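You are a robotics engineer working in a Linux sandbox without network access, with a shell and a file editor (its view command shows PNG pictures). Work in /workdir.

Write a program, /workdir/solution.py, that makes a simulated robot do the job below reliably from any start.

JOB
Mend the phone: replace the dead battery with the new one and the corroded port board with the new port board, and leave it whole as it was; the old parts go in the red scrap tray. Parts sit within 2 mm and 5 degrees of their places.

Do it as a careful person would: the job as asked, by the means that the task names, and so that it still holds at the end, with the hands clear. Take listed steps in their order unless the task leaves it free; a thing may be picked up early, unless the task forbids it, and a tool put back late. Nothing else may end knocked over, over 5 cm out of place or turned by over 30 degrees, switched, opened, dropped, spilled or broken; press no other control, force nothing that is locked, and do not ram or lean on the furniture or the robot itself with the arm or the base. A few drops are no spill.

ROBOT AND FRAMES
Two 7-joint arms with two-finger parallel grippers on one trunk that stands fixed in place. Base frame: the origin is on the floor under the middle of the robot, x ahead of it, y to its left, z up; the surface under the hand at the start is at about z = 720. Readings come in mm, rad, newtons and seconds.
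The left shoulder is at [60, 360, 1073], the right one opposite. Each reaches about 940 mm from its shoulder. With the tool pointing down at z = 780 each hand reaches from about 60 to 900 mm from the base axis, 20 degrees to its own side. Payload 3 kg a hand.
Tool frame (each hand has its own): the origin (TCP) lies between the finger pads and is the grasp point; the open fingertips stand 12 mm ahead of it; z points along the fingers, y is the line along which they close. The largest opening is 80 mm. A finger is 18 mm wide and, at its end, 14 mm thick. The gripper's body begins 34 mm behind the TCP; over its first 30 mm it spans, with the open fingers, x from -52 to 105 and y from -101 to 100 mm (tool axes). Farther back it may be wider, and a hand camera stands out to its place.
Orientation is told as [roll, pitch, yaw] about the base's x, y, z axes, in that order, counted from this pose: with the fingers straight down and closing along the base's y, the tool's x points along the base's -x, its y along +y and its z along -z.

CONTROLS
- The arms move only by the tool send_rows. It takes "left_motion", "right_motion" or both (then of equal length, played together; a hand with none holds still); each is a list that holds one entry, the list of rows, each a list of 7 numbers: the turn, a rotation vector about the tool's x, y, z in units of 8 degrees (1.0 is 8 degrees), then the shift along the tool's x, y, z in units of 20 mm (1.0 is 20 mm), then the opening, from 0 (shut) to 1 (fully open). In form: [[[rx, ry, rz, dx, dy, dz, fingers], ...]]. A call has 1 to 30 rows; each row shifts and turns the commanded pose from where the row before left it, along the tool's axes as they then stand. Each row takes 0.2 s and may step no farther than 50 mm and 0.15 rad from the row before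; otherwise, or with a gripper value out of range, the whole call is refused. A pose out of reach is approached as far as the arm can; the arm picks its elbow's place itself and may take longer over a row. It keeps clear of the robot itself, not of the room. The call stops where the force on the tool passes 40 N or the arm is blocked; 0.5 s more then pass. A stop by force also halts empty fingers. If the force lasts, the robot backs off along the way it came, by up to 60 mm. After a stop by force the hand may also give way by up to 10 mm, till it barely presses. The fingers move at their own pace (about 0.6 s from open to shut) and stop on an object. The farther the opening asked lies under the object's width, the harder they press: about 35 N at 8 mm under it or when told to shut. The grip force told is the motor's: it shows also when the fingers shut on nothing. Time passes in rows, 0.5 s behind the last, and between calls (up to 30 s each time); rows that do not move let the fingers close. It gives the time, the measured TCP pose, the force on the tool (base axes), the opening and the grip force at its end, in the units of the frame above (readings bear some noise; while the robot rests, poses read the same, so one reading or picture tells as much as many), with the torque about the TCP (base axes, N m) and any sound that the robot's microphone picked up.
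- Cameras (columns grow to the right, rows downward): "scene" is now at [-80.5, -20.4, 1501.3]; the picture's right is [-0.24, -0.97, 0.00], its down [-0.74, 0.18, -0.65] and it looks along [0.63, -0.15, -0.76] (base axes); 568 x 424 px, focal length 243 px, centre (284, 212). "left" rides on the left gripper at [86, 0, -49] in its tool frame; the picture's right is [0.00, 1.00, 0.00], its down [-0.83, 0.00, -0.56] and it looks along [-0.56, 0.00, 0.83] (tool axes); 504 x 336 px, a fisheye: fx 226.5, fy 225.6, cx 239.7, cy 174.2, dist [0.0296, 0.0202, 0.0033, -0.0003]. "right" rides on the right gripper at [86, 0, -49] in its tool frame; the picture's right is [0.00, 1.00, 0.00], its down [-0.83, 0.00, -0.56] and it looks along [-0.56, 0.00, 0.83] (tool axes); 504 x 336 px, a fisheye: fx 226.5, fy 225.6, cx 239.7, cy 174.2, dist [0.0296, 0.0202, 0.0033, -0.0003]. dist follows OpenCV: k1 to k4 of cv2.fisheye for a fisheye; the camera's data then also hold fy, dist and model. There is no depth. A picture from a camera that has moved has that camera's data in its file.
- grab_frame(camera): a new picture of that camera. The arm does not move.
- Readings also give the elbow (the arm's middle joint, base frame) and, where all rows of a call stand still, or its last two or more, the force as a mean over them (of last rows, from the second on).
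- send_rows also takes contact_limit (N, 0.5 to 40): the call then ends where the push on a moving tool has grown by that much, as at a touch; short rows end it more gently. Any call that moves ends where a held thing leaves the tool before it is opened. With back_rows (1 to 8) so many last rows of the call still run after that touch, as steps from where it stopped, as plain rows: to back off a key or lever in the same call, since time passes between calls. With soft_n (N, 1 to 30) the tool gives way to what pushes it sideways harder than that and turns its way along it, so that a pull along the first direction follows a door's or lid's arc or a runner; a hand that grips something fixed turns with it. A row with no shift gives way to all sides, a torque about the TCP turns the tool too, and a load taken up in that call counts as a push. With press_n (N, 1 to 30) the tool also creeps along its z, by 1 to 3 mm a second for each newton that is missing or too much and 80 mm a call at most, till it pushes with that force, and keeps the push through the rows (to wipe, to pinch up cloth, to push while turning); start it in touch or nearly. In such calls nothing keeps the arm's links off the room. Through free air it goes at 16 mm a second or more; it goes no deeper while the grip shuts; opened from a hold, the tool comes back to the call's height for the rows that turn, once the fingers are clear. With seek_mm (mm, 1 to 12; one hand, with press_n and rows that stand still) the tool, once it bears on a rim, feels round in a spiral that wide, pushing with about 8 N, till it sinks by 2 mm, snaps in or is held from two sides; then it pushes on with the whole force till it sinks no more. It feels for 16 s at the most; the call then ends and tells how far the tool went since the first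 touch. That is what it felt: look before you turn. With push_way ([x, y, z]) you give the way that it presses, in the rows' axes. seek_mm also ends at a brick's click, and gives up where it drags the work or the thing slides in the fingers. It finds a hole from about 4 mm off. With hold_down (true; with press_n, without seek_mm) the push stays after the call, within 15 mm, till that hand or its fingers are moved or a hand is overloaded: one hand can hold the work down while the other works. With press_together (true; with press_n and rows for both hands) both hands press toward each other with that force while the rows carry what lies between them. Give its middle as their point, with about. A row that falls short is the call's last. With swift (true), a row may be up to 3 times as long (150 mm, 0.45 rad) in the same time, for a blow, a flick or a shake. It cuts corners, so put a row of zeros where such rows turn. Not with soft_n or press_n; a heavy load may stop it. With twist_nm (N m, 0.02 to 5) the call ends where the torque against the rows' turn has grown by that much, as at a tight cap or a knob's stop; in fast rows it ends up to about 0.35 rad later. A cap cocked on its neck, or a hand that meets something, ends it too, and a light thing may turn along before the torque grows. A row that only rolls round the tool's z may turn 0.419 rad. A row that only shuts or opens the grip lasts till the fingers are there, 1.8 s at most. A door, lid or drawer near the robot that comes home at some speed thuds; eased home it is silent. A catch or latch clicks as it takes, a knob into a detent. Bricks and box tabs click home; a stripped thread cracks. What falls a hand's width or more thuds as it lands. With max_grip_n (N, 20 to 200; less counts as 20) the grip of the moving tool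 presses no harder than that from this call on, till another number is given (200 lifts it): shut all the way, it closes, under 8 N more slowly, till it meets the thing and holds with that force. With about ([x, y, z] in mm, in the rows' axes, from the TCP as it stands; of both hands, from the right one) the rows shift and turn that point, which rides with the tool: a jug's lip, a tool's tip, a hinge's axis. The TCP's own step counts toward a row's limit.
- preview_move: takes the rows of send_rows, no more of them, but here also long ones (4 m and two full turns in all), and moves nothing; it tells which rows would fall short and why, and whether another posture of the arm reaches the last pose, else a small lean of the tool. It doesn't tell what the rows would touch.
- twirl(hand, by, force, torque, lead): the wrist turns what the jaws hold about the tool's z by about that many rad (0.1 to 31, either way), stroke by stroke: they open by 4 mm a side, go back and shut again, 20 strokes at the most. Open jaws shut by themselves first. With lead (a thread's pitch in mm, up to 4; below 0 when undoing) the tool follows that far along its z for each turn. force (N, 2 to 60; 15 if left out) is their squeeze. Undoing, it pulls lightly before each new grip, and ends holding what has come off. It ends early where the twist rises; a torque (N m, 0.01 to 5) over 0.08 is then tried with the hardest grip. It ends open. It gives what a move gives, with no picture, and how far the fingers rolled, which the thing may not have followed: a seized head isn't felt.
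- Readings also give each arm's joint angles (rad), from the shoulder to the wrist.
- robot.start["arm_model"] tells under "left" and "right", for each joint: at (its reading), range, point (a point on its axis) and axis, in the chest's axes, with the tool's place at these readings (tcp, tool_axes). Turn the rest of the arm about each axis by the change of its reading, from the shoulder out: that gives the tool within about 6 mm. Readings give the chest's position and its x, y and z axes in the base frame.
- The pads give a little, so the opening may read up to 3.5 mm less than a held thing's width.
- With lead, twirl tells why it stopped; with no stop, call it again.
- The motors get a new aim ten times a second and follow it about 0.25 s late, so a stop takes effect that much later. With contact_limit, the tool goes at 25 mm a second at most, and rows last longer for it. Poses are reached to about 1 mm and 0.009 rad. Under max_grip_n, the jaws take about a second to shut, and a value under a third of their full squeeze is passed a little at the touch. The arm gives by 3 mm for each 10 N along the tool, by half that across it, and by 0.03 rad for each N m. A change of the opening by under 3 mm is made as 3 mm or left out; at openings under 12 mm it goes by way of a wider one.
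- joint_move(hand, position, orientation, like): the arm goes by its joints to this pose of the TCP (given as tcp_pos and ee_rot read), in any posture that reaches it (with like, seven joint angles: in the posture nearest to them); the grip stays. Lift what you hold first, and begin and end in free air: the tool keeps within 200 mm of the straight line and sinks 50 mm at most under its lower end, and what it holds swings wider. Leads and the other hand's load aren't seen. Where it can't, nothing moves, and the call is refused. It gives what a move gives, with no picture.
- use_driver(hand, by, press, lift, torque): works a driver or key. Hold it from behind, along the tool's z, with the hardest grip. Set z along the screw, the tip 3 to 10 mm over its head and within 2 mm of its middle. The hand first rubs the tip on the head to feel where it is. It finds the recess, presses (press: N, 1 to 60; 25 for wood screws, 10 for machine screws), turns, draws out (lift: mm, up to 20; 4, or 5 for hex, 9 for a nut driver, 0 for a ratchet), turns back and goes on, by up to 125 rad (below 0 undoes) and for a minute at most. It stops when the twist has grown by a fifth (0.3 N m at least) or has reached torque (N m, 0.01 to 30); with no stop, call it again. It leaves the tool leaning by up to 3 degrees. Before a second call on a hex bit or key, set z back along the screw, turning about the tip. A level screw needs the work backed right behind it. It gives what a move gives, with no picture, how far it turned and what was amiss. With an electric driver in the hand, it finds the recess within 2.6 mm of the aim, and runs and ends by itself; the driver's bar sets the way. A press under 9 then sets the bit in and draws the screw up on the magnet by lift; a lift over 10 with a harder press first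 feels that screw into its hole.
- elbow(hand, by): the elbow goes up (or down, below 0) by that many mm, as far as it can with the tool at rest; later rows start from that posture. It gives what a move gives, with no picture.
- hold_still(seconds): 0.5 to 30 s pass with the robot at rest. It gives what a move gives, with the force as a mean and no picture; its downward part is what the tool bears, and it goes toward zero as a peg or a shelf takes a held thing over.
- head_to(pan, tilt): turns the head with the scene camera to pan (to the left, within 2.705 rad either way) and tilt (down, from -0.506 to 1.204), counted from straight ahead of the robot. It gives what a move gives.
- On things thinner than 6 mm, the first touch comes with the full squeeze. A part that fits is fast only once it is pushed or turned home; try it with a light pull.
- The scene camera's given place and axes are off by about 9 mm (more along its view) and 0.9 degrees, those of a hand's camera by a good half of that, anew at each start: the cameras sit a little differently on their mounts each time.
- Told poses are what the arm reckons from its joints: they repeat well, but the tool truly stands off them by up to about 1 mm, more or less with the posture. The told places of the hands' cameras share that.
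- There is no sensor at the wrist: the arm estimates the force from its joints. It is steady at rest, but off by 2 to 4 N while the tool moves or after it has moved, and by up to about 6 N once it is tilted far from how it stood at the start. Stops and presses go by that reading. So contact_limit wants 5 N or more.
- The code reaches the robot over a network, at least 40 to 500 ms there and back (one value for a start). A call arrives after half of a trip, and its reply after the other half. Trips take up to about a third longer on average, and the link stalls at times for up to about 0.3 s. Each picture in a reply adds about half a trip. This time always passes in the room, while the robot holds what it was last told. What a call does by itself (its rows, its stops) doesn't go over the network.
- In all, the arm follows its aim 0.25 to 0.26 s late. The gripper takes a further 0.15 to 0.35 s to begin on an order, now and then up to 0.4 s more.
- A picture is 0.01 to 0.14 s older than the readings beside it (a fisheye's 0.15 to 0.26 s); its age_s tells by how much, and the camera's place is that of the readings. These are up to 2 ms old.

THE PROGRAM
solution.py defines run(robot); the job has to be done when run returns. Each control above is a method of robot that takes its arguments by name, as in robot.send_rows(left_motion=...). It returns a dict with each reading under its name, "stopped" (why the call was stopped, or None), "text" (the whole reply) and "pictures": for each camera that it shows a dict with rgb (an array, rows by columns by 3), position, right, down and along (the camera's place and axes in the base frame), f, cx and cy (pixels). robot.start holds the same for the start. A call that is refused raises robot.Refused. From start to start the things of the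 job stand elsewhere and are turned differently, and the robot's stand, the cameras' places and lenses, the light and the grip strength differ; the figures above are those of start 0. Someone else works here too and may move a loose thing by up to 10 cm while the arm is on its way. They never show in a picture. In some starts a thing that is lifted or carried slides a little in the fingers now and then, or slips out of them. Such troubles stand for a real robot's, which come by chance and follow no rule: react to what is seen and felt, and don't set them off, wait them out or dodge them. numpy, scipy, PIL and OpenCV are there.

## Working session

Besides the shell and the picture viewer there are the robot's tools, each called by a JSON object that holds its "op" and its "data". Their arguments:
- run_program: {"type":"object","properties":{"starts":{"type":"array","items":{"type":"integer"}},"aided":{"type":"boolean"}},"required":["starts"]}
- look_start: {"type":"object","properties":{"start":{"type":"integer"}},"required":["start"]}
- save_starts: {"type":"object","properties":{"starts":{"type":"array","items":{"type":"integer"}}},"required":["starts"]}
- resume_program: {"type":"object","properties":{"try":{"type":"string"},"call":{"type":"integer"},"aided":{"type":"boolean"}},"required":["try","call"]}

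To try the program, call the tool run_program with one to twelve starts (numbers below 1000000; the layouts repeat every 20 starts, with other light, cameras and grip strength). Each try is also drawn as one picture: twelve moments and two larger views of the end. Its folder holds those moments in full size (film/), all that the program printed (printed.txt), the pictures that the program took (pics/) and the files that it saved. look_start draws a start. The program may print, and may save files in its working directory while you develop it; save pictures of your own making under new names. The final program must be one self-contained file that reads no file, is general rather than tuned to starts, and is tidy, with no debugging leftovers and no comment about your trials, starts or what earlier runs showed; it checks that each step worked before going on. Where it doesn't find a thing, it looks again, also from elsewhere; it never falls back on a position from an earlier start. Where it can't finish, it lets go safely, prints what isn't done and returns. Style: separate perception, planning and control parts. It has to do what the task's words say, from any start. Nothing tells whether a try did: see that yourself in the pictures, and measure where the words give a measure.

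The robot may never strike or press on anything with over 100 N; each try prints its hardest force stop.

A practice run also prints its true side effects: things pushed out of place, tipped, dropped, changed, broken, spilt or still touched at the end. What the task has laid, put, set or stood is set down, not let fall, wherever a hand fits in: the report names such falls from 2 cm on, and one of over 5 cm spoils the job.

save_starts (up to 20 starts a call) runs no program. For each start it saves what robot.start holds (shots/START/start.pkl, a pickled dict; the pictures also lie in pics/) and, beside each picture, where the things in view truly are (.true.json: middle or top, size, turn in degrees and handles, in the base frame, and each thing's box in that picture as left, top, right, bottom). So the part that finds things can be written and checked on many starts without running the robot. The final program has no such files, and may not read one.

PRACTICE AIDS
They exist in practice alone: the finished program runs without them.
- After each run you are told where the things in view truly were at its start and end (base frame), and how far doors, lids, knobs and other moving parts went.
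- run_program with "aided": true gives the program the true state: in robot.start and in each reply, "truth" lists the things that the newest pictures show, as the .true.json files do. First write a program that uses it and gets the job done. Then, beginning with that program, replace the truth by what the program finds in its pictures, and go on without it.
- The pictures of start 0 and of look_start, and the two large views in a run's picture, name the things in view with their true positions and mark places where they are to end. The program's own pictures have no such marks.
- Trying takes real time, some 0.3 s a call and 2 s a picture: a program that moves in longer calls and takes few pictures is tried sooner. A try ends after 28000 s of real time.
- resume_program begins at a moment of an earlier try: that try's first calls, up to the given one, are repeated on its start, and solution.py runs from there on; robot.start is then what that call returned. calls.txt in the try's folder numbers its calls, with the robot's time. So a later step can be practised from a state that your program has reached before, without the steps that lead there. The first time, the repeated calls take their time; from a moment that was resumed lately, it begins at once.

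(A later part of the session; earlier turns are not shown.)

{"op": "run_program", "data": {"starts": [600,601,602,603,604,605,606,607,608,609]}}

```text
start 600: the program ran to its end; ended at 524 s after 346 calls; force stops 0; side effects: none; picture: runs/030_start600/film.png
truly, at the start (base frame, mm): new port board middle [411.0, -92.0, 732.0], turned -160.0 degrees; new battery middle [452.0, -166.0, 732.0], turned -145.0 degrees; back cover middle [610.0, -18.0, 759.0], turned -180.0 degrees; red scrap tray top [805.0, -143.0, 724.0], turned -180.0 degrees; leaflet middle [648.0, -401.0, 853.0], turned -180.0 degrees; clamped phone middle [610.0, -27.0, 740.0], turned -180.0 degrees; new parts mat middle [435.0, -136.0, 725.0], turned -151.0 degrees; red scrap tray middle [805.0, -143.0, 734.0], turned -180.0 degrees
truly, at the end (base frame, mm): new port board middle [610.0, 31.0, 757.0], turned -180.0 degrees; new battery middle [610.0, -12.0, 758.0], turned -180.0 degrees; back cover middle [610.0, -18.0, 759.0], turned -180.0 degrees; dead battery middle [804.0, -175.0, 726.0], turned -180.0 degrees; corroded port board middle [804.0, -129.0, 726.0], turned -180.0 degrees; red scrap tray top [805.0, -143.0, 724.0], turned -180.0 degrees; leaflet middle [648.0, -401.0, 853.0], turned -180.0 degrees
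Done: take off the back cover.
Done: take out the coil plate.
Done: take out the loudspeaker.
Done: put the dead battery in the scrap tray.
Done: put the corroded port board in the scrap tray.
Done: fit the new port board.
Done: fit the new battery.
Done: refit the loudspeaker.
Done: refit the coil plate.
Done: refit the back cover.
Done: see that the dead battery is still in the tray.
Done: see that the corroded port board is still in the tray.

start 601: the program ran to its end; ended at 634 s after 384 calls; force stops 0; side effects: none; picture: runs/030_start601/film.png
truly, at the start (base frame, mm): new port board middle [382.0, -177.0, 732.0], turned 153.0 degrees; new battery middle [355.0, -257.0, 732.0], turned 168.0 degrees; back cover middle [560.0, -118.0, 759.0], turned -180.0 degrees; red scrap tray top [755.0, -243.0, 724.0], turned -180.0 degrees; leaflet middle [489.0, -457.0, 853.0], turned -180.0 degrees; clamped phone middle [560.0, -127.0, 740.0], turned -180.0 degrees; red scrap tray middle [755.0, -243.0, 734.0], turned -180.0 degrees; new parts mat middle [366.0, -224.0, 725.0], turned 162.0 degrees
truly, at the end (base frame, mm): new port board middle [559.0, -69.0, 757.0], turned -180.0 degrees; new battery middle [560.0, -112.0, 758.0], turned -180.0 degrees; back cover middle [560.0, -118.0, 759.0], turned -180.0 degrees; dead battery middle [755.0, -274.0, 726.0], turned -180.0 degrees; corroded port board middle [755.0, -211.0, 726.0], turned -180.0 degrees; red scrap tray top [755.0, -243.0, 724.0], turned -180.0 degrees; leaflet middle [489.0, -457.0, 853.0], turned -180.0 degrees; new parts mat middle [366.0, -224.0, 725.0], turned 162.0 degrees
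Done: take off the back cover.
Done: take out the coil plate.
Done: take out the loudspeaker.
Done: put the dead battery in the scrap tray.
Done: put the corroded port board in the scrap tray.
Done: fit the new port board.
Done: fit the new battery.
Done: refit the loudspeaker.
Done: refit the coil plate.
Done: refit the back cover.
Done: see that the dead battery is still in the tray.
Done: see that the corroded port board is still in the tray.

start 602: the program ran to its end; ended at 718 s after 365 calls; force stops 0; side effects: none; picture: runs/030_start602/film.png
truly, at the start (base frame, mm): new port board middle [379.0, -7.0, 732.0], turned 168.0 degrees; new battery middle [374.0, -92.0, 732.0], turned -177.0 degrees; back cover middle [560.0, -18.0, 759.0], turned -180.0 degrees; red scrap tray top [755.0, -143.0, 724.0], turned -180.0 degrees; leaflet middle [534.0, -376.0, 853.0], turned -168.0 degrees; clamped phone middle [560.0, -27.0, 740.0], turned -180.0 degrees; new parts mat middle [376.0, -57.0, 725.0], turned 177.0 degrees; red scrap tray middle [755.0, -143.0, 734.0], turned -180.0 degrees
truly, at the end (base frame, mm): new port board middle [560.0, 31.0, 757.0], turned 180.0 degrees; new battery middle [560.0, -12.0, 758.0], turned 180.0 degrees; back cover middle [560.0, -18.0, 759.0], turned -180.0 degrees; dead battery middle [754.0, -110.0, 726.0], turned 180.0 degrees; corroded port board middle [715.0, -127.0, 726.0], turned 90.0 degrees; red scrap tray top [755.0, -143.0, 724.0], turned -180.0 degrees; leaflet middle [534.0, -376.0, 853.0], turned -168.0 degrees
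Done: take off the back cover.
Done: take out the coil plate.
Done: take out the loudspeaker.
Done: put the dead battery in the scrap tray.
Done: put the corroded port board in the scrap tray.
Done: fit the new port board.
Done: fit the new battery.
Trying again: the loudspeaker is not held; the fingers are 1 mm apart.
Done: refit the loudspeaker.
Done: refit the coil plate.
Done: refit the back cover.
Done: see that the dead battery is still in the tray.
Done: see that the corroded port board is still in the tray.

start 603: the program ran to its end; ended at 627 s after 365 calls; force stops 0; side effects: none; picture: runs/030_start603/film.png
truly, at the start (base frame, mm): new port board middle [391.0, -73.0, 732.0], turned 180.0 degrees; new battery middle [405.0, -157.0, 732.0], turned -165.0 degrees; back cover middle [560.0, -18.0, 759.0], turned -180.0 degrees; red scrap tray top [755.0, -143.0, 724.0], turned -180.0 degrees; leaflet middle [619.0, -359.0, 853.0], turned 177.0 degrees; new parts mat middle [399.0, -123.0, 725.0], turned -171.0 degrees; clamped phone middle [560.0, -27.0, 740.0], turned -180.0 degrees; red scrap tray middle [755.0, -143.0, 734.0], turned -180.0 degrees
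truly, at the end (base frame, mm): new port board middle [560.0, 31.0, 757.0], turned 180.0 degrees; new battery middle [560.0, -12.0, 758.0], turned -179.0 degrees; back cover middle [560.0, -18.0, 759.0], turned -179.0 degrees; dead battery middle [754.0, -174.0, 726.0], turned -180.0 degrees; corroded port board middle [754.0, -112.0, 726.0], turned -180.0 degrees; red scrap tray top [755.0, -143.0, 724.0], turned -180.0 degrees; leaflet middle [619.0, -359.0, 853.0], turned 177.0 degrees
Done: take off the back cover.
Done: take out the coil plate.
Done: take out the loudspeaker.
Done: put the dead battery in the scrap tray.
Done: put the corroded port board in the scrap tray.
Done: fit the new port board.
Done: fit the new battery.
Trying again: the loudspeaker is not held; the fingers are 1 mm apart.
Done: refit the loudspeaker.
Done: refit the coil plate.
Done: refit the back cover.
Done: see that the dead battery is still in the tray.
Done: see that the corroded port board is still in the tray.

start 604: the program ran to its end; ended at 410 s after 198 calls; force stops 0; side effects: none; picture: runs/030_start604/film.png
truly, at the start (base frame, mm): new port board middle [408.0, -184.0, 732.0], turned 171.0 degrees; new battery middle [409.0, -269.0, 732.0], turned -174.0 degrees; back cover middle [560.0, -68.0, 759.0], turned -180.0 degrees; red scrap tray top [755.0, -193.0, 724.0], turned -180.0 degrees; new parts mat middle [408.0, -234.0, 725.0], turned -180.0 degrees; leaflet middle [663.0, -445.0, 853.0], turned -179.0 degrees; clamped phone middle [560.0, -77.0, 740.0], turned -180.0 degrees; camera bezel middle [960.0, 18.0, 731.0], turned -168.0 degrees; red scrap tray middle [755.0, -193.0, 734.0], turned -180.0 degrees; camera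 module middle [959.0, -48.0, 734.0], turned 16.0 degrees
truly, at the end (base frame, mm): new port board middle [408.0, -184.0, 732.0], turned 171.0 degrees; new battery middle [409.0, -269.0, 732.0], turned -174.0 degrees; loudspeaker middle [440.0, 27.0, 723.0], turned 180.0 degrees; coil plate middle [561.0, -200.0, 723.0], turned 180.0 degrees; back cover middle [440.0, -69.0, 724.0], turned -180.0 degrees; dead battery middle [650.0, -164.0, 722.0], turned 0.0 degrees; corroded port board middle [560.0, -19.0, 757.0], turned -180.0 degrees; red scrap tray top [756.0, -193.0, 724.0], turned 180.0 degrees; new parts mat middle [408.0, -234.0, 725.0], turned -180.0 degrees; leaflet middle [663.0, -445.0, 853.0], turned -179.0 degrees
Done: take off the back cover.
Done: take out the coil plate.
Done: take out the loudspeaker.
Trying again: the right hand was stopped in row 12 (right hand): the held thing left the tool; the commanded pose is now the measured one.
Searching for the dead battery.
Stopped: the dead battery is nowhere to be seen.
Not done: put the dead battery in the scrap tray; put the corroded port board in the scrap tray; fit the new port board; fit the new battery; refit the loudspeaker; refit the coil plate; refit the back cover; see that the dead battery is still in the tray; see that the corroded port board is still in the tray.

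start 605: the program ran to its end; ended at 518 s after 286 calls; force stops 0; side effects: none; picture: runs/030_start605/film.png
truly, at the start (base frame, mm): new port board middle [507.0, -133.0, 732.0], turned 142.0 degrees; new battery middle [465.0, -207.0, 732.0], turned 157.0 degrees; back cover middle [660.0, -18.0, 759.0], turned -180.0 degrees; red scrap tray top [855.0, -143.0, 724.0], turned -180.0 degrees; clamped phone middle [660.0, -27.0, 740.0], turned -180.0 degrees; new parts mat middle [482.0, -177.0, 725.0], turned 151.0 degrees; leaflet middle [764.0, -398.0, 853.0], turned 180.0 degrees
truly, at the end (base frame, mm): new port board middle [660.0, 31.0, 757.0], turned -180.0 degrees; new battery middle [660.0, -12.0, 758.0], turned -180.0 degrees; loudspeaker middle [723.0, -248.0, 723.0], turned 157.0 degrees; coil plate middle [660.0, -150.0, 723.0], turned 180.0 degrees; back cover middle [540.0, -6.0, 724.0], turned -180.0 degrees; dead battery middle [839.0, -158.0, 726.0], turned 89.0 degrees; red scrap tray top [855.0, -143.0, 724.0], turned -180.0 degrees; new parts mat middle [482.0, -177.0, 725.0], turned 151.0 degrees
Done: take off the back cover.
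Done: take out the coil plate.
Done: take out the loudspeaker.
Done: put the dead battery in the scrap tray.
Trying again: the right hand was stopped in row 10 (right hand): the held thing left the tool; the commanded pose is now the measured one.
Done: put the corroded port board in the scrap tray.
Done: fit the new port board.
Done: fit the new battery.
Trying again: the loudspeaker is not held; the fingers are 0 mm apart.
Stopped: no hand can get at the loudspeaker.
Not done: refit the loudspeaker; refit the coil plate; refit the back cover; see that the dead battery is still in the tray; see that the corroded port board is still in the tray.

start 606: the program ran to its end; ended at 647 s after 406 calls; force stops 0; side effects: none; picture: runs/030_start606/film.png
truly, at the start (base frame, mm): new port board middle [368.0, 31.0, 732.0], turned 164.0 degrees; new battery middle [358.0, -54.0, 732.0], turned 179.0 degrees; back cover middle [560.0, -18.0, 759.0], turned -180.0 degrees; red scrap tray top [755.0, -143.0, 724.0], turned -180.0 degrees; leaflet middle [635.0, -395.0, 853.0], turned -171.0 degrees; red scrap tray middle [755.0, -143.0, 734.0], turned -180.0 degrees; clamped phone middle [560.0, -27.0, 740.0], turned -180.0 degrees; new parts mat middle [362.0, -19.0, 725.0], turned 173.0 degrees
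truly, at the end (base frame, mm): new port board middle [560.0, 31.0, 757.0], turned 180.0 degrees; new battery middle [560.0, -12.0, 758.0], turned -180.0 degrees; back cover middle [560.0, -18.0, 759.0], turned -180.0 degrees; dead battery middle [755.0, -112.0, 726.0], turned 180.0 degrees; corroded port board middle [754.0, -159.0, 726.0], turned -180.0 degrees; red scrap tray top [755.0, -143.0, 724.0], turned -180.0 degrees; leaflet middle [635.0, -395.0, 853.0], turned -171.0 degrees
Done: take off the back cover.
Done: take out the coil plate.
Done: take out the loudspeaker.
Done: put the dead battery in the scrap tray.
Done: put the corroded port board in the scrap tray.
Trying again: the right hand was stopped in row 6 (right hand): the held thing left the tool; the commanded pose is now the measured one.
Done: fit the new port board.
Done: fit the new battery.
Trying again: the fingers did not get down round the loudspeaker.
Done: refit the loudspeaker.
Done: refit the coil plate.
Done: refit the back cover.
Done: see that the dead battery is still in the tray.
Done: see that the corroded port board is still in the tray.

start 607: the program ran to its end; ended at 673 s after 382 calls; force stops 0; side effects: none; picture: runs/030_start607/film.png
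truly, at the start (base frame, mm): new port board middle [698.0, -151.0, 732.0], turned -85.0 degrees; new battery middle [780.0, -130.0, 732.0], turned -70.0 degrees; back cover middle [718.0, 60.0, 759.0], turned -90.0 degrees; red scrap tray top [843.0, 255.0, 724.0], turned -90.0 degrees; clamped phone middle [727.0, 60.0, 740.0], turned -90.0 degrees; camera bezel middle [633.0, 460.0, 731.0], turned -78.0 degrees; red scrap tray middle [843.0, 255.0, 734.0], turned -90.0 degrees; camera module middle [698.0, 459.0, 734.0], turned 105.0 degrees; new parts mat middle [746.0, -138.0, 725.0], turned -76.0 degrees; dual sim holder middle [757.0, 458.0, 731.0], turned 87.0 degrees; charge port board middle [818.0, 459.0, 732.0], turned 78.0 degrees; ribbed drying mat middle [758.0, 505.0, 725.0], turned -90.0 degrees; camera bezel middle [638.0, 552.0, 731.0], turned -108.0 degrees; camera bezel middle [695.0, 551.0, 731.0], turned 77.0 degrees; charge port board middle [883.0, 458.0, 732.0], turned -107.0 degrees; dual sim holder middle [756.0, 552.0, 731.0], turned -92.0 degrees
truly, at the end (base frame, mm): back cover middle [718.0, 60.0, 759.0], turned -90.0 degrees; dead battery middle [811.0, 254.0, 726.0], turned -90.0 degrees; corroded port board middle [827.0, 295.0, 726.0], turned 0.0 degrees; red scrap tray top [843.0, 255.0, 724.0], turned -90.0 degrees
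Done: take off the back cover.
Done: take out the coil plate.
Done: take out the loudspeaker.
Done: put the dead battery in the scrap tray.
Done: put the corroded port board in the scrap tray.
Done: fit the new port board.
Done: fit the new battery.
Done: refit the loudspeaker.
Done: refit the coil plate.
Done: refit the back cover.
Done: see that the dead battery is still in the tray.
Done: see that the corroded port board is still in the tray.

start 608: the program ran to its end; ended at 674 s after 410 calls; force stops 0; side effects: none; picture: runs/030_start608/film.png
truly, at the start (base frame, mm): new port board middle [429.0, -85.0, 732.0], turned 180.0 degrees; new battery middle [442.0, -169.0, 732.0], turned -165.0 degrees; back cover middle [610.0, -18.0, 759.0], turned -180.0 degrees; red scrap tray top [805.0, -143.0, 724.0], turned -180.0 degrees; leaflet middle [542.0, -364.0, 853.0], turned -173.0 degrees; red scrap tray middle [805.0, -143.0, 734.0], turned -180.0 degrees; clamped phone middle [610.0, -27.0, 740.0], turned -180.0 degrees; new parts mat middle [436.0, -134.0, 725.0], turned -171.0 degrees
truly, at the end (base frame, mm): new port board middle [610.0, 31.0, 757.0], turned 180.0 degrees; new battery middle [610.0, -12.0, 758.0], turned -180.0 degrees; back cover middle [610.0, -18.0, 759.0], turned -180.0 degrees; dead battery middle [804.0, -174.0, 726.0], turned -180.0 degrees; corroded port board middle [804.0, -127.0, 726.0], turned -180.0 degrees; red scrap tray top [805.0, -143.0, 724.0], turned -180.0 degrees; leaflet middle [542.0, -364.0, 853.0], turned -173.0 degrees
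Done: take off the back cover.
Done: take out the coil plate.
Done: take out the loudspeaker.
Done: put the dead battery in the scrap tray.
Done: put the corroded port board in the scrap tray.
Done: fit the new port board.
Done: fit the new battery.
Done: refit the loudspeaker.
Searching for the coil plate.
Trying again: the coil plate is not held; the fingers are 47 mm apart.
Done: refit the coil plate.
Done: refit the back cover.
Done: see that the dead battery is still in the tray.
Done: see that the corroded port board is still in the tray.

start 609: the program ran to its end; ended at 585 s after 356 calls; force stops 0; side effects: none; picture: runs/030_start609/film.png
truly, at the start (base frame, mm): new port board middle [347.0, -51.0, 732.0], turned 168.0 degrees; new battery middle [342.0, -136.0, 732.0], turned -177.0 degrees; back cover middle [560.0, -18.0, 759.0], turned -180.0 degrees; red scrap tray top [755.0, -143.0, 724.0], turned -180.0 degrees; leaflet middle [531.0, -390.0, 853.0], turned -170.0 degrees; red scrap tray middle [755.0, -143.0, 734.0], turned -180.0 degrees; clamped phone middle [560.0, -27.0, 740.0], turned -180.0 degrees; new parts mat middle [344.0, -101.0, 725.0], turned 177.0 degrees
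truly, at the end (base frame, mm): new port board middle [560.0, 31.0, 757.0], turned 180.0 degrees; new battery middle [560.0, -12.0, 758.0], turned -180.0 degrees; back cover middle [560.0, -18.0, 759.0], turned 180.0 degrees; dead battery middle [756.0, -110.0, 726.0], turned -180.0 degrees; corroded port board middle [755.0, -159.0, 726.0], turned 180.0 degrees; red scrap tray top [755.0, -143.0, 724.0], turned -180.0 degrees; leaflet middle [531.0, -390.0, 853.0], turned -170.0 degrees
Done: take off the back cover.
Done: take out the coil plate.
Done: take out the loudspeaker.
Done: put the dead battery in the scrap tray.
Done: put the corroded port board in the scrap tray.
Done: fit the new port board.
Trying again: the right hand was stopped in row 5 (right hand): the held thing left the tool; the commanded pose is now the measured one.
Done: fit the new battery.
Done: refit the loudspeaker.
Done: refit the coil plate.
Done: refit the back cover.
Done: see that the dead battery is still in the tray.
Done: see that the corroded port board is still in the tray.
```

```bash
cd /workdir; wc -l src/*; cat src/a_geometry.py src/b_models.py
```

```text
  148 src/a_geometry.py
  191 src/b_models.py
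  378 src/c_percept.py
  322 src/d_plan.py
  166 src/e_control.py
  318 src/f_job.py
 1523 total
"""Mend the phone: strip it, scrap the dead battery and corroded port board, rebuild it.

The file has five parts: geometry, models of the things, perception, planning and control,
followed by the job that ties them together. Lengths are in mm, angles in rad, forces in N.
A pose is a 4 x 4 matrix.
"""
from dataclasses import dataclass, replace
from functools import cache
from itertools import islice, product

import cv2
import numpy as np
from scipy import ndimage
from scipy.optimize import least_squares
from scipy.spatial.transform import Rotation


class Failed(Exception):
    """A step did not work; the message says what was seen or felt."""


class Mishap(Failed):
    """It went wrong in a way that is worth another attempt."""


# ======================================================================================
# Geometry
# ======================================================================================

def pose(x=0.0, y=0.0, z=0.0, yaw=0.0):
    c, s = np.cos(yaw), np.sin(yaw)
    return np.array([[c, -s, 0, x], [s, c, 0, y], [0, 0, 1, z], [0, 0, 0, 1]], float)


def motion(shift=(0, 0, 0), turn=(0, 0, 0)):
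    """The pose made of a shift and a rotation vector."""
    result = np.eye(4)
    result[:3, :3] = Rotation.from_rotvec(np.array(turn, float)).as_matrix()
    result[:3, 3] = shift
    return result


def inverse(frame):
    return np.linalg.inv(frame)


def transform(frame, points):
    return np.asarray(points, float) @ frame[:3, :3].T + frame[:3, 3]


def raised(frame, by):
    return pose(z=by) @ frame


def at_height(frame, z):
    return raised(frame, z - frame[2, 3])


def yaw_of(frame):
    return np.arctan2(frame[1, 0], frame[0, 0])


def levelled(frame):
    return pose(*frame[:3, 3], yaw_of(frame))


def turn_of(frame):
    return Rotation.from_matrix(frame[:3, :3]).as_rotvec()


def distance(one, other):
    return np.linalg.norm(one[:3, 3] - other[:3, 3])


def apart(one, other):
    """Level distance between two poses."""
    return np.linalg.norm(one[:2, 3] - other[:2, 3])


def turned(one, other):
    """The angle between two poses."""
    return np.linalg.norm(turn_of(inverse(one) @ other))


def alike(one, other):
    return apart(one, other) < 3 and turned(one, other) < 0.1


def wrapped(angle):
    return (angle + np.pi) % (2 * np.pi) - np.pi


def unit(vectors):
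    return vectors / (np.linalg.norm(vectors, axis=-1, keepdims=True) + 1e-12)


@dataclass
class Box:
    frame: np.ndarray       # at its middle
    half: np.ndarray

    def carried(self, frame):
        return Box(frame @ self.frame, self.half)

    def grown(self, by):
        return Box(self.frame, self.half + by)

    def holds(self, points):
        return np.all(np.abs(transform(inverse(self.frame), points)) < self.half, axis=-1)

    def hides(self, points, eye):
        start = transform(inverse(self.frame), eye)
        ray = transform(inverse(self.frame), points) - start + 1e-9
        one, other = (-self.half - start) / ray, (self.half - start) / ray
        enters, leaves = np.minimum(one, other).max(-1), np.maximum(one, other).min(-1)
        return (enters < leaves) & (enters < 1) & (leaves > 0)

    def meets(self, other):
        """Whether two boxes overlap: they do unless some axis separates them."""
        gap = other.frame[:3, 3] - self.frame[:3, 3]
        if np.linalg.norm(gap) > np.linalg.norm(self.half) + np.linalg.norm(other.half):
            return False
        mine, theirs = self.frame[:3, :3].T, other.frame[:3, :3].T
        axes = np.vstack([mine, theirs, np.cross(mine[:, None], theirs).reshape(9, 3)])
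        widths = np.abs(axes @ mine.T) @ self.half + np.abs(axes @ theirs.T) @ other.half
        return bool(np.all(np.abs(axes @ gap) <= widths + 1e-9))

    @property
    def top(self):
        return self.frame[2, 3] + np.abs(self.frame[2, :3]) @ self.half

    @property
    def bottom(self):
        return 2 * self.frame[2, 3] - self.top


def box(width, length, bottom, top, x=0.0, y=0.0):
    return Box(pose(x, y, (bottom + top) / 2), np.array([width, length, top - bottom]) / 2)


def placed(boxes, frame):
    return [solid.carried(frame) for solid in boxes]


def collide(ones, others):
    return any(one.meets(other) for one in ones for other in others)


# ======================================================================================
# Models. A thing's origin is the middle of its underside; x runs across the phone, y toward
# its camera end. An edge is told by a mix of red, green and blue that is higher inside it.
# ======================================================================================

TABLE = 720.0       # each arm counts its heights so that the table's top lies here
TEAL, BLUE, WARM, RED = (-1, 0.5, 0.5), (-1, 0, 1), (1, 0, -1), (1, -1, 0)
GREEN, YELLOW, LIGHT, DARK = (-1, 1, 0), (0, 1, -1), (0.3, 0.3, 0.3), (-0.3, -0.3, -0.3)


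@dataclass
class Edge:
    points: np.ndarray      # spots along the edge by corners of its cross-section by 3
    normals: np.ndarray
    colour: tuple
    spacing: float

    def silhouette(self, eye):
        """At each spot, the corner of the cross-section that looks outermost from eye."""
        rays = self.points - eye
        spread = np.einsum("nkc,nc->nk", rays, self.normals) / np.maximum(-rays[..., 2], 1)
        return self.points[np.arange(len(rays)), spread.argmax(axis=1)]


@dataclass(eq=False)
class Model:
    name: str
    size: tuple
    edges: list
    solids: list = None         # the room that it takes up; its bounding box if left out
    berth: float = 0.0          # the hand keeps this much farther off
    seat: np.ndarray = None     # where a part belongs in the phone
    catch: bool = False         # it snaps into its seat
    symmetric: bool = False     # it looks the same after half a turn

    def __post_init__(self):
        self.width, self.length, self.height = self.size
        self.solids = self.solids or [box(self.width, self.length, 0, self.height)]
        self.spots = np.concatenate([edge.points[:, -1] for edge in self.edges])
        self.radius = np.linalg.norm(self.spots[:, :2], axis=1).max()


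def edge_through(spots, normals, section, colour, spacing):
    """section is a height, or the (inset, height) corners of the side from the bottom up."""
    corners = [(0, section)] if np.isscalar(section) else section
    points = [[(*(spot - inset * normal), z) for inset, z in corners]
              for spot, normal in zip(spots, normals)]
    return [Edge(np.array(points), np.pad(normals, ((0, 0), (0, 1))), colour, spacing)]


def line(start, end, section, colour, spacing=2.0):
    """A straight edge with the inside on its left."""
    run = np.subtract(end, start)
    spots = np.linspace(start, end, max(2, round(np.hypot(*run) / spacing) + 1))
    normals = np.tile(unit(run[::-1] * [1, -1]), (len(spots), 1))
    return edge_through(spots, normals, section, colour, spacing)


def rectangle(x0, x1, y0, y1, section, colour, corner=1.0, spacing=1.5, sides="SENW"):
    ends = {"S": ((x0 + corner, y0), (x1 - corner, y0)),
            "E": ((x1, y0 + corner), (x1, y1 - corner)),
            "N": ((x1 - corner, y1), (x0 + corner, y1)),
            "W": ((x0, y1 - corner), (x0, y0 + corner))}
    return [edge for side in sides for edge in line(*ends[side], section, colour, spacing)]


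def circle(x, y, radius, z, colour, spacing=2.0):
    angles = np.linspace(0, 2 * np.pi, round(2 * np.pi * radius / spacing), endpoint=False)
    normals = np.column_stack([np.cos(angles), np.sin(angles)])
    return edge_through([x, y] + radius * normals, normals, z, colour, spacing)


def rounded_corners(x, y, radius, section, colour):
    """The four corners of an outline that spans from -x to x and from -y to y."""
    angles = np.radians([angle for angle in np.arange(0, 360, 22.5) if angle % 90])
    normals = np.column_stack([np.cos(angles), np.sin(angles)])
    spots = np.sign(normals) * [x - radius, y - radius] + radius * normals
    return edge_through(spots, normals, section, colour, 0.4 * radius)


def stripe(start, end, width, z, colour, spacing=2.0):
    side = unit(np.subtract(end, start))[::-1] * [1, -1] * width / 2
    return (line(start + side, end + side, z, colour, spacing)
            + line(end - side, start - side, z, colour, spacing))


def cover_edges(z):
    side = [(0, z), (0, z + 6.7), (1.5, z + 8.6)]
    return (rectangle(-29.9, 29.9, -62.9, 62.9, side, TEAL, corner=9, spacing=4)
            + rectangle(-22.7, -5.8, 38.4, 55.2, z + 8.8, DARK, corner=5, spacing=1)
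            + circle(0.2, 50.3, 2.1, z + 8.8, WARM, spacing=1.5))


def bridge_edges(length):
    """The outline of a black plate that stands on a leg at either side."""
    return (rectangle(-26.5, 26.5, -length / 2, length / 2, [(0, 0.2), (0, 6.2)], DARK,
                      corner=1.5, spacing=3.5, sides="EW")
            + rectangle(-23, 23, -length / 2, length / 2, [(0, 4.8), (0, 6.2)], DARK,
                        corner=1.5, spacing=8, sides="NS"))


def leaflet_model():
    """The instruction sheet: white paper with dark panels, leaning back from its foot."""
    lean = motion(turn=(np.radians(63), 0, 0))
    edges = (rectangle(-210, 210, 2, 220, 0, LIGHT, corner=5, spacing=10, sides="SEW")
             + rectangle(116, 181, 15, 110, 0, DARK, corner=5, spacing=8)
             + rectangle(-203, -104, 10, 112, 0, DARK, corner=5, spacing=10, sides="SE")
             + rectangle(-100, 203, 147, 245, 0, DARK, corner=5, spacing=10, sides="SE"))
    for edge in edges:
        edge.points = transform(lean, edge.points)
    sheet = box(420, 300, -150, 0, y=150).carried(lean)
    return Model("leaflet", (420, 135, 265), edges, [sheet], berth=15)


CLAMP_EDGES = (rectangle(-60, 60, -84.9, 84.9, [(0, 4), (0, 14), (1, 15.3)], DARK, 5, 4)
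               + rectangle(-7, 7, 93, 105, [(2, 22), (0, 27), (2, 32)], YELLOW, 2, sides="EW"))
CLAMP_SOLIDS = [box(120, 170, 0, 15.3), box(34, 152, 15, 33), box(18, 32, 16, 36, y=89),
                box(62, 128, 28, 35.5), box(50, 86, 35, 37.1, y=-17), box(50, 30, 35, 37, y=41),
                box(14, 14, 35, 41, x=-14, y=47)]
MAIN_BOARD_EDGES = (rectangle(-25.2, 25.2, 26.2, 56.5, 36.7, BLUE, spacing=2, sides="EW")
                    + rectangle(-3.2, 23, 31, 48, 39.5, WARM, spacing=2, sides="SW")
                    + rectangle(-19.3, -9, 28, 31.3, 38, WARM, corner=1.2, spacing=2))
PHONE = Model("phone", (120, 170, 44), CLAMP_EDGES + MAIN_BOARD_EDGES, CLAMP_SOLIDS)
CLOSED_PHONE = Model("phone", (120, 170, 44), CLAMP_EDGES + cover_edges(35), CLAMP_SOLIDS)
CLAMP_BASE = CLAMP_SOLIDS[0].top

TRAY_FLOOR, TRAY_SIDE = 4.0, [(5, 0), (1, 3.7), (0.6, 28.3)]
TRAY = Model(
    "scrap tray", (130, 150, 28),
    rectangle(-65, 65, -75, 75, TRAY_SIDE, RED, corner=14, spacing=6)
    + rounded_corners(65, 75, 12.3, TRAY_SIDE, RED),
    [box(130, 150, 0, TRAY_FLOOR), box(4, 150, 0, 28, x=-63), box(4, 150, 0, 28, x=63),
     box(130, 4, 0, 28, y=-73), box(130, 4, 0, 28, y=73)], symmetric=True)
MAT = Model(
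    "mat of new parts", (130, 170, 10),
    rectangle(-64.9, 64.9, -84.7, 84.7, [(0, 0), (0, 3)], YELLOW, corner=12, spacing=6),
    [box(130, 170, 0, 3), box(22, 150, 0, 10)], symmetric=True)
LEAFLET = leaflet_model()
HOLDERS = (PHONE, TRAY, MAT)

COVER = Model("back cover", (60, 126, 8.8), cover_edges(0), seat=pose(0, 0, 35), catch=True)
COIL = Model(
    "coil plate", (53, 44, 6.2),
    bridge_edges(44) + circle(0, 0, 19.2, 6.3, WARM) + circle(0, 0, 7.5, 6.3, BLUE),
    seat=pose(0, -6, 35.5), catch=True, symmetric=True)
SPEAKER = Model(
    "loudspeaker", (53, 19, 6.2),
    bridge_edges(19) + rectangle(-4.1, 20.2, -6.65, 6.65, 6.3, LIGHT, corner=2.5, spacing=0.9),
    seat=pose(0, -49, 35.5), catch=True)

CELL_SIDE = [(0, 0), (0, 5)]
NEW_BATTERY = Model(
    "new battery", (44, 58, 4.6),
    rectangle(-21.8, 21.8, -28.8, 24, CELL_SIDE, BLUE, spacing=2, sides="SEW")
    + line((21, 23.9), (-7, 23.9), 5, BLUE) + line((-10, 22.3), (-17, 22.3), 5, BLUE, 1)
    + rectangle(-21.8, 21.8, 24, 29.1, CELL_SIDE, RED, spacing=2, sides="ENW")
    + stripe((-14.7, 12), (-14.7, 16.5), 1.5, 5, LIGHT, 1)
    + stripe((-2.2, 12), (-2.2, 16.5), 1.4, 5, LIGHT, 1),
    seat=COIL.seat)
DEAD_BATTERY = Model(
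    "dead battery", (44, 58, 4.6),
    line((-7, 23.9), (21, 23.9), 5, YELLOW)
    + rectangle(-21.8, 21.8, 24, 29.1, CELL_SIDE, YELLOW, spacing=2, sides="ENW")
    + stripe((-15, 0), (15, -25), 2.2, 5, RED) + stripe((15, 0), (-15, -25), 2.2, 5, RED),
    seat=COIL.seat)

BOARD_SIDE, SOCKET_SIDE, CHIP_SIDE = [(0, 0.3), (0, 1.4)], [(0, 2.4), (0, 3.3)], [(0, 1.4), (0, 3)]
NEW_BOARD = Model(
    "new port board", (44, 19, 3.3),
    line((21, 6.3), (13.5, 6.3), BOARD_SIDE, RED, 1.5)
    + line((-9.5, 6.3), (-21, 6.3), BOARD_SIDE, RED, 1.5)
    + line((-13, -9.15), (-6.5, -9.15), BOARD_SIDE, RED, 1.5)
    + line((5.5, -9.15), (14, -9.15), BOARD_SIDE, RED, 1.5)
    + rectangle(-22, 21.8, 1, 6.3, BOARD_SIDE, RED, spacing=1, sides="EW")
    + rectangle(-21.8, -14.2, -8.4, 0, SOCKET_SIDE, GREEN, sides="EN")
    + rectangle(-4.9, 4.2, -9.5, -1.9, SOCKET_SIDE, GREEN, sides="ENW")
    + rectangle(14.8, 21.5, -6.4, 0.7, CHIP_SIDE, GREEN, sides="NW")
    + circle(9.2, -5.1, 2, 2.3, YELLOW, 1.5),
    seat=SPEAKER.seat)
OLD_BOARD = Model(
    "corroded port board", (44, 19, 3.3),
    rectangle(-21.8, -14.2, -8.4, 0, SOCKET_SIDE, GREEN)
    + rectangle(-4.9, 4.2, -9.5, -1.9, SOCKET_SIDE, GREEN, sides="S")
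    + rectangle(14.8, 21.5, -6.4, 0.7, CHIP_SIDE, DARK, sides="SNW")
    + rectangle(-3.3, 9.3, 5.3, 9.3, [(0, 1.4), (0, 2.4)], DARK, sides="SW")
    + rectangle(-2.5, 8, 6.2, 7.9, 2.5, WARM, sides="NS")
    + circle(9.2, -5.1, 2, 2.3, WARM, 1.5) + circle(-8.4, -2.1, 1.9, 1.6, LIGHT, 1.5)
    + line((-1.5, 4), (-3.3, -1), 1.6, GREEN, 1) + line((14, 1.5), (10.5, 4.6), 1.6, GREEN, 1),
    seat=SPEAKER.seat)
```

```bash
cd /workdir; cat src/c_percept.py
```

```text
# ======================================================================================
# Perception
# ======================================================================================

NOMINAL_MOUNT = np.array([[0, -0.8272, -0.5619, 86], [1, 0, 0, 0],
                          [0, -0.5619, 0.8272, -49], [0, 0, 0, 1]])
FISHEYE_RIM = 1.03      # angle off the axis at which the lens's picture ends
FAINT_EDGE = 5.0        # grey levels; a weaker step counts as no edge
FLAT = (0, 1, 5)        # freedoms of a thing that lies on a known surface: x, y, yaw
UPRIGHT = (0, 1, 2, 5)
FREE = (0, 1, 2, 3, 4, 5)
LIKELY, SURE, CLEAR = 0.5, 0.65, 0.8    # scores of a sighting
WORK_AREA, WORK_RADIUS = pose(600, 0, TABLE), 520       # the table within the arms' reach
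STRAY = 130.0           # how far from its last place a thing is looked for in one picture


class View:
    """A picture, the pose of its camera, and the boxes that block part of its sight."""

    def __init__(self, picture, tool=None, mount=None, blockers=()):
        self.rgb = picture["rgb"].astype(np.float32)
        self.focal = np.array([picture["f"], picture.get("fy", picture["f"])])
        self.centre = np.array([picture["cx"], picture["cy"]])
        self.distortion = picture["dist"] if picture.get("model") == "fisheye" else None
        self.tool, self.blockers = tool, list(blockers)
        if tool is None:
            self.camera = np.eye(4)
            self.camera[:3] = np.transpose([picture[key] for key in
                                            ("right", "down", "along", "position")])
        else:
            self.camera = tool @ mount

    def project(self, points, camera=None):
        local = transform(inverse(self.camera if camera is None else camera), points)
        if self.distortion is None:
            return self.centre + self.focal * local[..., :2] / np.maximum(local[..., 2:], 1)
        radius = np.linalg.norm(local[..., :2], axis=-1, keepdims=True) + 1e-9
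        angle = np.arctan2(radius, local[..., 2:])
        bent = angle * np.polyval([*self.distortion[::-1], 1], angle ** 2)
        return self.centre + self.focal * local[..., :2] * bent / radius

    def sees(self, points, blockers=()):
        """Which points lie inside the picture with no box in front of them."""
        pixels = self.project(points)
        seen = np.all((pixels > 3) & (pixels < np.array(self.rgb.shape[1::-1]) - 4), axis=-1)
        eye = self.camera[:3, 3]
        seen &= unit(points - eye) @ self.camera[:3, 2] > np.cos(FISHEYE_RIM)
        for solid in [*self.blockers, *blockers]:
            seen &= ~solid.grown(-1.2).hides(points, eye)
        return seen

    def slid_to(self, place, z):
        """The pose at height z that lies on the same line of sight as place."""
        ray = (place - self.camera)[:3, 3]
        return pose(*ray * (z - place[2, 3]) / ray[2]) @ place

    def sample(self, pixels):
        flat = pixels.reshape(len(pixels), -1, 2).astype(np.float32)
        values = cv2.remap(self.rgb, flat, None, cv2.INTER_CUBIC, borderMode=cv2.BORDER_REPLICATE)
        return values.reshape(*pixels.shape[:-1], 3)

    def from_above(self, grid, z):
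        """The picture laid on the level plane at z, and the cells that it covers."""
        points = grid.points(z)
        return self.sample(self.project(points)), self.sees(points)


@dataclass
class Grid:
    """Square cells round a centre; the first index runs along x, the second along y."""
    centre: np.ndarray
    radius: float
    cell: float

    @property
    def half(self):
        return int(np.ceil(self.radius / self.cell))

    def points(self, z):
        steps = np.arange(-self.half, self.half + 1) * self.cell
        x, y = np.meshgrid(self.centre[0] + steps, self.centre[1] + steps, indexing="ij")
        return np.dstack([x, y, np.full_like(x, z)])

    def index(self, points):
        cells = np.rint((points[..., :2] - self.centre[:2]) / self.cell).astype(int) + self.half
        cells = np.clip(cells, 0, 2 * self.half)
        return cells[..., 0], cells[..., 1]


@dataclass
class Sighting:
    pose: np.ndarray
    score: float        # share of the visible model edges that the pictures bear out


def candidates(view, model, guess, radius, swing=np.pi, count=4):
    """Rough poses of a level thing within radius and swing of guess, by matching its edges."""
    centre = guess[:3, 3]
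    range_to = np.linalg.norm(view.camera[:3, 3] - centre)
    cell = max(min(model.radius / 28, 4), 0.6 * range_to / view.focal[0])
    places = Grid(centre, radius, cell)
    border = int(model.radius / cell) + 2
    area = Grid(centre, (places.half + border - 0.5) * cell, cell)

    @cache
    def layer(level):
        return view.from_above(area, centre[2] + level * 2 * cell)

    @cache
    def slopes(colour, level):
        image, seen = layer(level)
        smooth = cv2.GaussianBlur(image @ np.float32(colour), (0, 0), 1.1)
        slope = np.array(np.gradient(smooth)) * ndimage.binary_erosion(seen, border_value=1)
        return slope / (np.hypot(*slope) + np.float32(3))

    spots = []
    for edge in model.edges:
        stride = max(1, round(2.5 * cell / edge.spacing))
        spots += [(slopes(edge.colour, round(point[2] / (2 * cell))), point[:2], normal[:2])
                  for point, normal in zip(edge.points[::stride, -1], edge.normals[::stride])]
    swing = min(swing, np.pi / 2) if model.symmetric else swing
    size, yaws = 2 * places.half + 1, yaw_of(guess) + np.arange(-swing, swing, np.pi / 48)
    scores = np.zeros((len(yaws), size, size), np.float32)
    for score, yaw in zip(scores, yaws):
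        turn = pose(yaw=yaw)[:2, :2]
        for slope, point, normal in spots:
            i, j = np.rint(turn @ point / cell).astype(int) + border
            for component, weight in zip(slope, np.float32(turn @ normal)):
                score -= weight * component[i:i + size, j:j + size]
    found, points = [], places.points(centre[2])
    for _ in range(count):
        k, i, j = np.unravel_index(scores.argmax(), scores.shape)
        found.append(pose(*points[i, j], yaws[k]))
        scores[np.abs(wrapped(yaws - yaws[k])) < 0.5,
               max(i - 4, 0):i + 5, max(j - 4, 0):j + 5] = -np.inf
    return found


@dataclass
class EdgeMatches:
    """Model points, and for each the spot across its edge where the picture's step lies."""
    points: np.ndarray
    pixels: np.ndarray
    normals: np.ndarray
    weights: np.ndarray

    def misses(self, view, frame, camera=None):
        offsets = view.project(transform(frame, self.points), camera) - self.pixels
        return np.sum(offsets * self.normals, axis=1)


def match_edges(view, model, frame, reach):
    """Search reach pixels to both sides of each visible model edge for its step in colour."""
    eye = transform(inverse(frame), view.camera[:3, 3])
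    points = np.concatenate([edge.silhouette(eye) for edge in model.edges])
    outward = np.concatenate([edge.normals for edge in model.edges])
    colours = np.concatenate([[edge.colour] * len(edge.normals) for edge in model.edges])
    seen = view.sees(transform(frame, points), placed(model.solids, frame))
    if not seen.any():
        return EdgeMatches(np.zeros((0, 3)), np.zeros((0, 2)), np.zeros((0, 2)), np.zeros(0))
    points, outward, colours = points[seen], outward[seen], colours[seen]
    pixels, ahead, outside = (view.project(transform(frame, points + 0.3 * step))
                              for step in (0, np.cross([0, 0, 1], outward), outward))
    along = unit(ahead - pixels)
    across = along[:, ::-1] * [1, -1]
    across *= np.sign(np.sum((outside - pixels) * across, axis=1, keepdims=True))
    offsets = np.arange(-reach - 2, reach + 2.01, 0.25)
    strips = (pixels[:, None, None] + across[:, None, None] * offsets[:, None, None]
              + along[:, None, None] * np.arange(-1.5, 2)[:, None])
    profiles = np.einsum("nsc,nc->ns", view.sample(strips).mean(axis=2), colours)
    steps = -12 * ndimage.gaussian_filter1d(profiles, 2.5, order=1, mode="nearest")
    before, middle, after = steps[:, 7:-9], steps[:, 8:-8], steps[:, 9:-7]
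    peaks = np.where((middle >= before) & (middle > after), middle, 0)
    rows = np.arange(len(peaks))
    chosen = np.argmax(peaks * (1 - 0.4 * (offsets[8:-8] / reach) ** 2), axis=1)
    left, top, right = before[rows, chosen], middle[rows, chosen], after[rows, chosen]
    fine = np.clip(0.5 * (right - left) / (2 * top - left - right + 1e-9), -1, 1)
    found = pixels + across * (offsets[8:-8][chosen] + 0.25 * fine)[:, None]
    weights = np.clip((peaks[rows, chosen] - FAINT_EDGE) / (2 * FAINT_EDGE), 0, 1)
    return EdgeMatches(points, found, across, weights)


def agreement(views, matches, model, frame):
    hits = np.concatenate([(np.abs(match.misses(view, frame)) < 1) & (match.weights > 0)
                           for view, match in zip(views, matches)])
    enough = (0.3 if model.seat is None else 0.5) * len(model.spots) * len(views)
    return hits.sum() / max(len(hits), enough)


def nudged(frame, values, freedoms=FREE):
    """The pose moved in its own axes; turns count in hundredths of a radian."""
    full = np.zeros(6)
    full[list(freedoms)] = values
    return frame @ motion(full[:3], full[3:] / 100)


def fit(views, model, guess, freedoms=FLAT, reaches=(6, 3, 1.5), damping=0.1):
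    """Refine a thing's pose till its edges lie on those in the pictures."""
    frame = guess
    for reach in reaches:
        matches = [match_edges(view, model, frame, reach) for view in views]

        def residuals(values):
            moved = nudged(frame, values, freedoms)
            return np.concatenate([damping * values] + [match.weights * match.misses(view, moved)
                                                        for view, match in zip(views, matches)])

        solution = least_squares(residuals, np.zeros(len(freedoms)), loss="cauchy",
                                 f_scale=reach / 3, xtol=1e-4, ftol=1e-4)
        frame = nudged(frame, solution.x, freedoms)
    return Sighting(frame, agreement(views, matches, model, frame))


def best(sightings):
    return max(sightings, key=lambda sighting: sighting.score)


def detect(views, model, guess, radius, swing=np.pi, freedoms=FLAT):
    """The best sighting of a level thing within radius and swing of guess."""
    return best(fit(views, model, rough, freedoms, (5, 3, 1.5))
                for rough in candidates(views[0], model, guess, radius, swing))


def fit_mount(views, model, guess, mount):
    """Where a camera truly sits on its hand, from several views of a thing at a known height."""
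    frame = guess
    starts = [detect([view], model, guess, 35, 0.15, FREE).pose for view in views]
    for reach in (4, 3, 1.5, 1.5):
        matches = [match_edges(view, model, start, reach) for view, start in zip(views, starts)]

        def residuals(values):
            moved, seat = nudged(frame, values[6:], FLAT), nudged(mount, values[:6])
            return np.concatenate([0.1 * values] + [
                match.weights * match.misses(view, moved, view.tool @ seat)
                for view, match in zip(views, matches)])

        values = least_squares(residuals, np.zeros(9), loss="soft_l1", f_scale=0.4).x
        frame, mount = nudged(frame, values[6:], FLAT), nudged(mount, values[:6])
        starts = [frame] * len(views)
        for view in views:
            view.camera = view.tool @ mount
    return mount, Sighting(frame, agreement(views, matches, model, frame))


class Bench:
    """What is known of the bench: where each thing lies and where the table is bare."""

    def __init__(self, view):
        """Take stock from a picture of the whole bench."""
        found = {}
        for thing in (*HOLDERS, LEAFLET):
            model = CLOSED_PHONE if thing is PHONE else thing
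            sighting = detect([view], model, WORK_AREA, WORK_RADIUS, freedoms=UPRIGHT)
            if sighting.score > {PHONE: CLEAR, LEAFLET: LIKELY}.get(thing, SURE):
                found[thing] = sighting.pose
            elif thing is not LEAFLET:
                raise Failed(f"the {thing.name} is not in sight")
        # How large the things look tells how high the camera truly is over the table.
        error = np.median([place[2, 3] for place in found.values()]) - TABLE
        self.places = {thing: raised(view.slid_to(place, TABLE + error), -error)
                       for thing, place in found.items()}
        view.camera = raised(view.camera, -error)
        self.grid = Grid(self.places[PHONE][:2, 3].copy(), 420, 4)
        self.margins = ndimage.distance_transform_edt(self._bare_table(view)) * self.grid.cell
        self.places.update({part: self.seat(part)
                            for part in (COVER, COIL, SPEAKER, DEAD_BATTERY, OLD_BOARD)})
        on_mat = pose(*self.places[MAT][:2, 3], TABLE + MAT.height, yaw_of(self.places[PHONE]))
        self.places.update({NEW_BATTERY: on_mat, NEW_BOARD: on_mat})

    def _bare_table(self, view):
        """The cells of the patch that has the colour of the table round the holders."""
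        image, seen = view.from_above(self.grid, TABLE)
        points = self.grid.points(TABLE)
        known = np.any([holder.solids[0].grown(18).carried(self.places[holder]).holds(points)
                        for holder in HOLDERS], axis=0)
        border = ndimage.binary_dilation(known, iterations=4) & ~known
        tone = np.log(cv2.GaussianBlur(image, (0, 0), 1).clip(0) + 10)
        tone -= np.median(tone[border], axis=0)
        matching = seen & (np.ptp(tone, axis=-1) < 0.1) & (np.abs(tone.mean(axis=-1)) < 0.35)
        patches, _ = ndimage.label(ndimage.binary_opening(matching | known, iterations=2))
        table = patches == np.bincount(patches[border & matching]).argmax()
        return ndimage.binary_closing(table, iterations=2)

    def margin(self, points):
        """How far points keep from the table's edge and from unknown things on it."""
        return self.margins[self.grid.index(points)].min()

    def solids(self, without=None, berth=0.0):
        """The room that the things take up, widened by berth."""
        return [solid.grown(thing.berth).grown([berth, berth, 0])
                for thing, place in self.places.items() if thing is not without
                for solid in placed(thing.solids, place)]

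    def seat(self, part):
        return self.places[PHONE] @ part.seat

    def lying_on(self, holder):
        room = box(holder.width, holder.length, -5, 60).carried(self.places[holder])
        return [part for part, place in self.places.items()
                if part.seat is not None and room.holds(place[:3, 3])]

    def neighbours(self, part):
        """The loose parts that may have strayed up to this one."""
        kept = [other for holder in HOLDERS for other in self.lying_on(holder)]
        return [other for other, place in self.places.items()
                if other.seat is not None and other not in (part, *kept)
                and apart(place, self.places[part]) < part.radius + other.radius + STRAY]

    def looks_of(self, holder):
        """A holder's model, partly hidden by what lies on it."""
        into = inverse(self.places[holder])
        return replace(holder, solids=holder.solids + [
            part.solids[0].carried(into @ self.places[part]) for part in self.lying_on(holder)])

    def rested(self, part, place):
        """The pose of a part that lies level on whatever is under place."""
        seat, place = self.seat(part), levelled(place)
        if alike(place, seat):
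            return at_height(place, seat[2, 3])
        under = box(part.width - 4, part.length - 4, -500, 3).carried(place)
        tops = [solid.top for solid in self.solids(without=part) if solid.meets(under)]
        return at_height(place, max([TABLE] + [top for top in tops if top < under.top]))

    def shift(self, by):
        """Move the whole map along the table."""
        self.places = {thing: pose(*by) @ place for thing, place in self.places.items()}
        self.grid.centre += by

    def note(self, thing, place):
        """Record a thing's place; what lies on a holder goes along with it."""
        if thing.symmetric and turned(place, self.places[thing]) > np.pi / 2:
            place = place @ pose(yaw=np.pi)
        for part in self.lying_on(thing) if thing in HOLDERS else ():
            self.places[part] = place @ inverse(self.places[thing]) @ self.places[part]
        self.places[thing] = place

    def track(self, views):
        """Follow the holders that the views should show; gives those that are missing there."""
        missing = []
        for holder in HOLDERS:
            last, model = self.places[holder], self.looks_of(holder)
            if np.mean([view.sees(transform(last, holder.spots)) for view in views]) < 0.25:
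                continue
            sighting = fit(views, model, last, damping=0.5)
            # A view from the side is too coarse to tell of a small shift.
            if sighting.score > SURE and apart(views[0].camera, last) < holder.radius:
                self.note(holder, sighting.pose)
            elif sighting.score < LIKELY:
                sighting = detect(views, model, last, STRAY, swing=0.5)
                if sighting.score > CLEAR and apart(sighting.pose, last) > 15:
                    self.note(holder, sighting.pose)
                else:
                    missing.append(holder)
        return missing

    def spot(self, views, thing, guess):
        """The best sighting of a thing at guess or, failing that, round it."""
        if thing in HOLDERS:
            model = self.looks_of(thing)
            sightings = [fit(views, model, guess)]
            if best(sightings).score < CLEAR:
                sightings.append(detect(views, model, guess, STRAY, swing=np.pi / 2))
            return best(sightings)
        self.track(views)
        sightings = [self._measure(views, thing, guess)]
        for height in sorted(TABLE + np.array([5, 20, 37]), key=lambda z: abs(z - guess[2, 3])):
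            if best(sightings).score < CLEAR:
                sightings += [self._measure(views, thing, rough) for rough in
                              candidates(views[0], thing, at_height(guess, height), STRAY)]
        return best(sightings)

    def _measure(self, views, part, guess):
        """A part near guess: at rest on what is under it, unless the views tell otherwise."""
        free = fit(views, part, fit(views, part, guess, UPRIGHT).pose, FREE, (4, 2, 1.5))
        flat = fit(views, part, self.rested(part, free.pose), FLAT, (3, 1.5))
        return flat if flat.score > free.score - 0.08 else free
```

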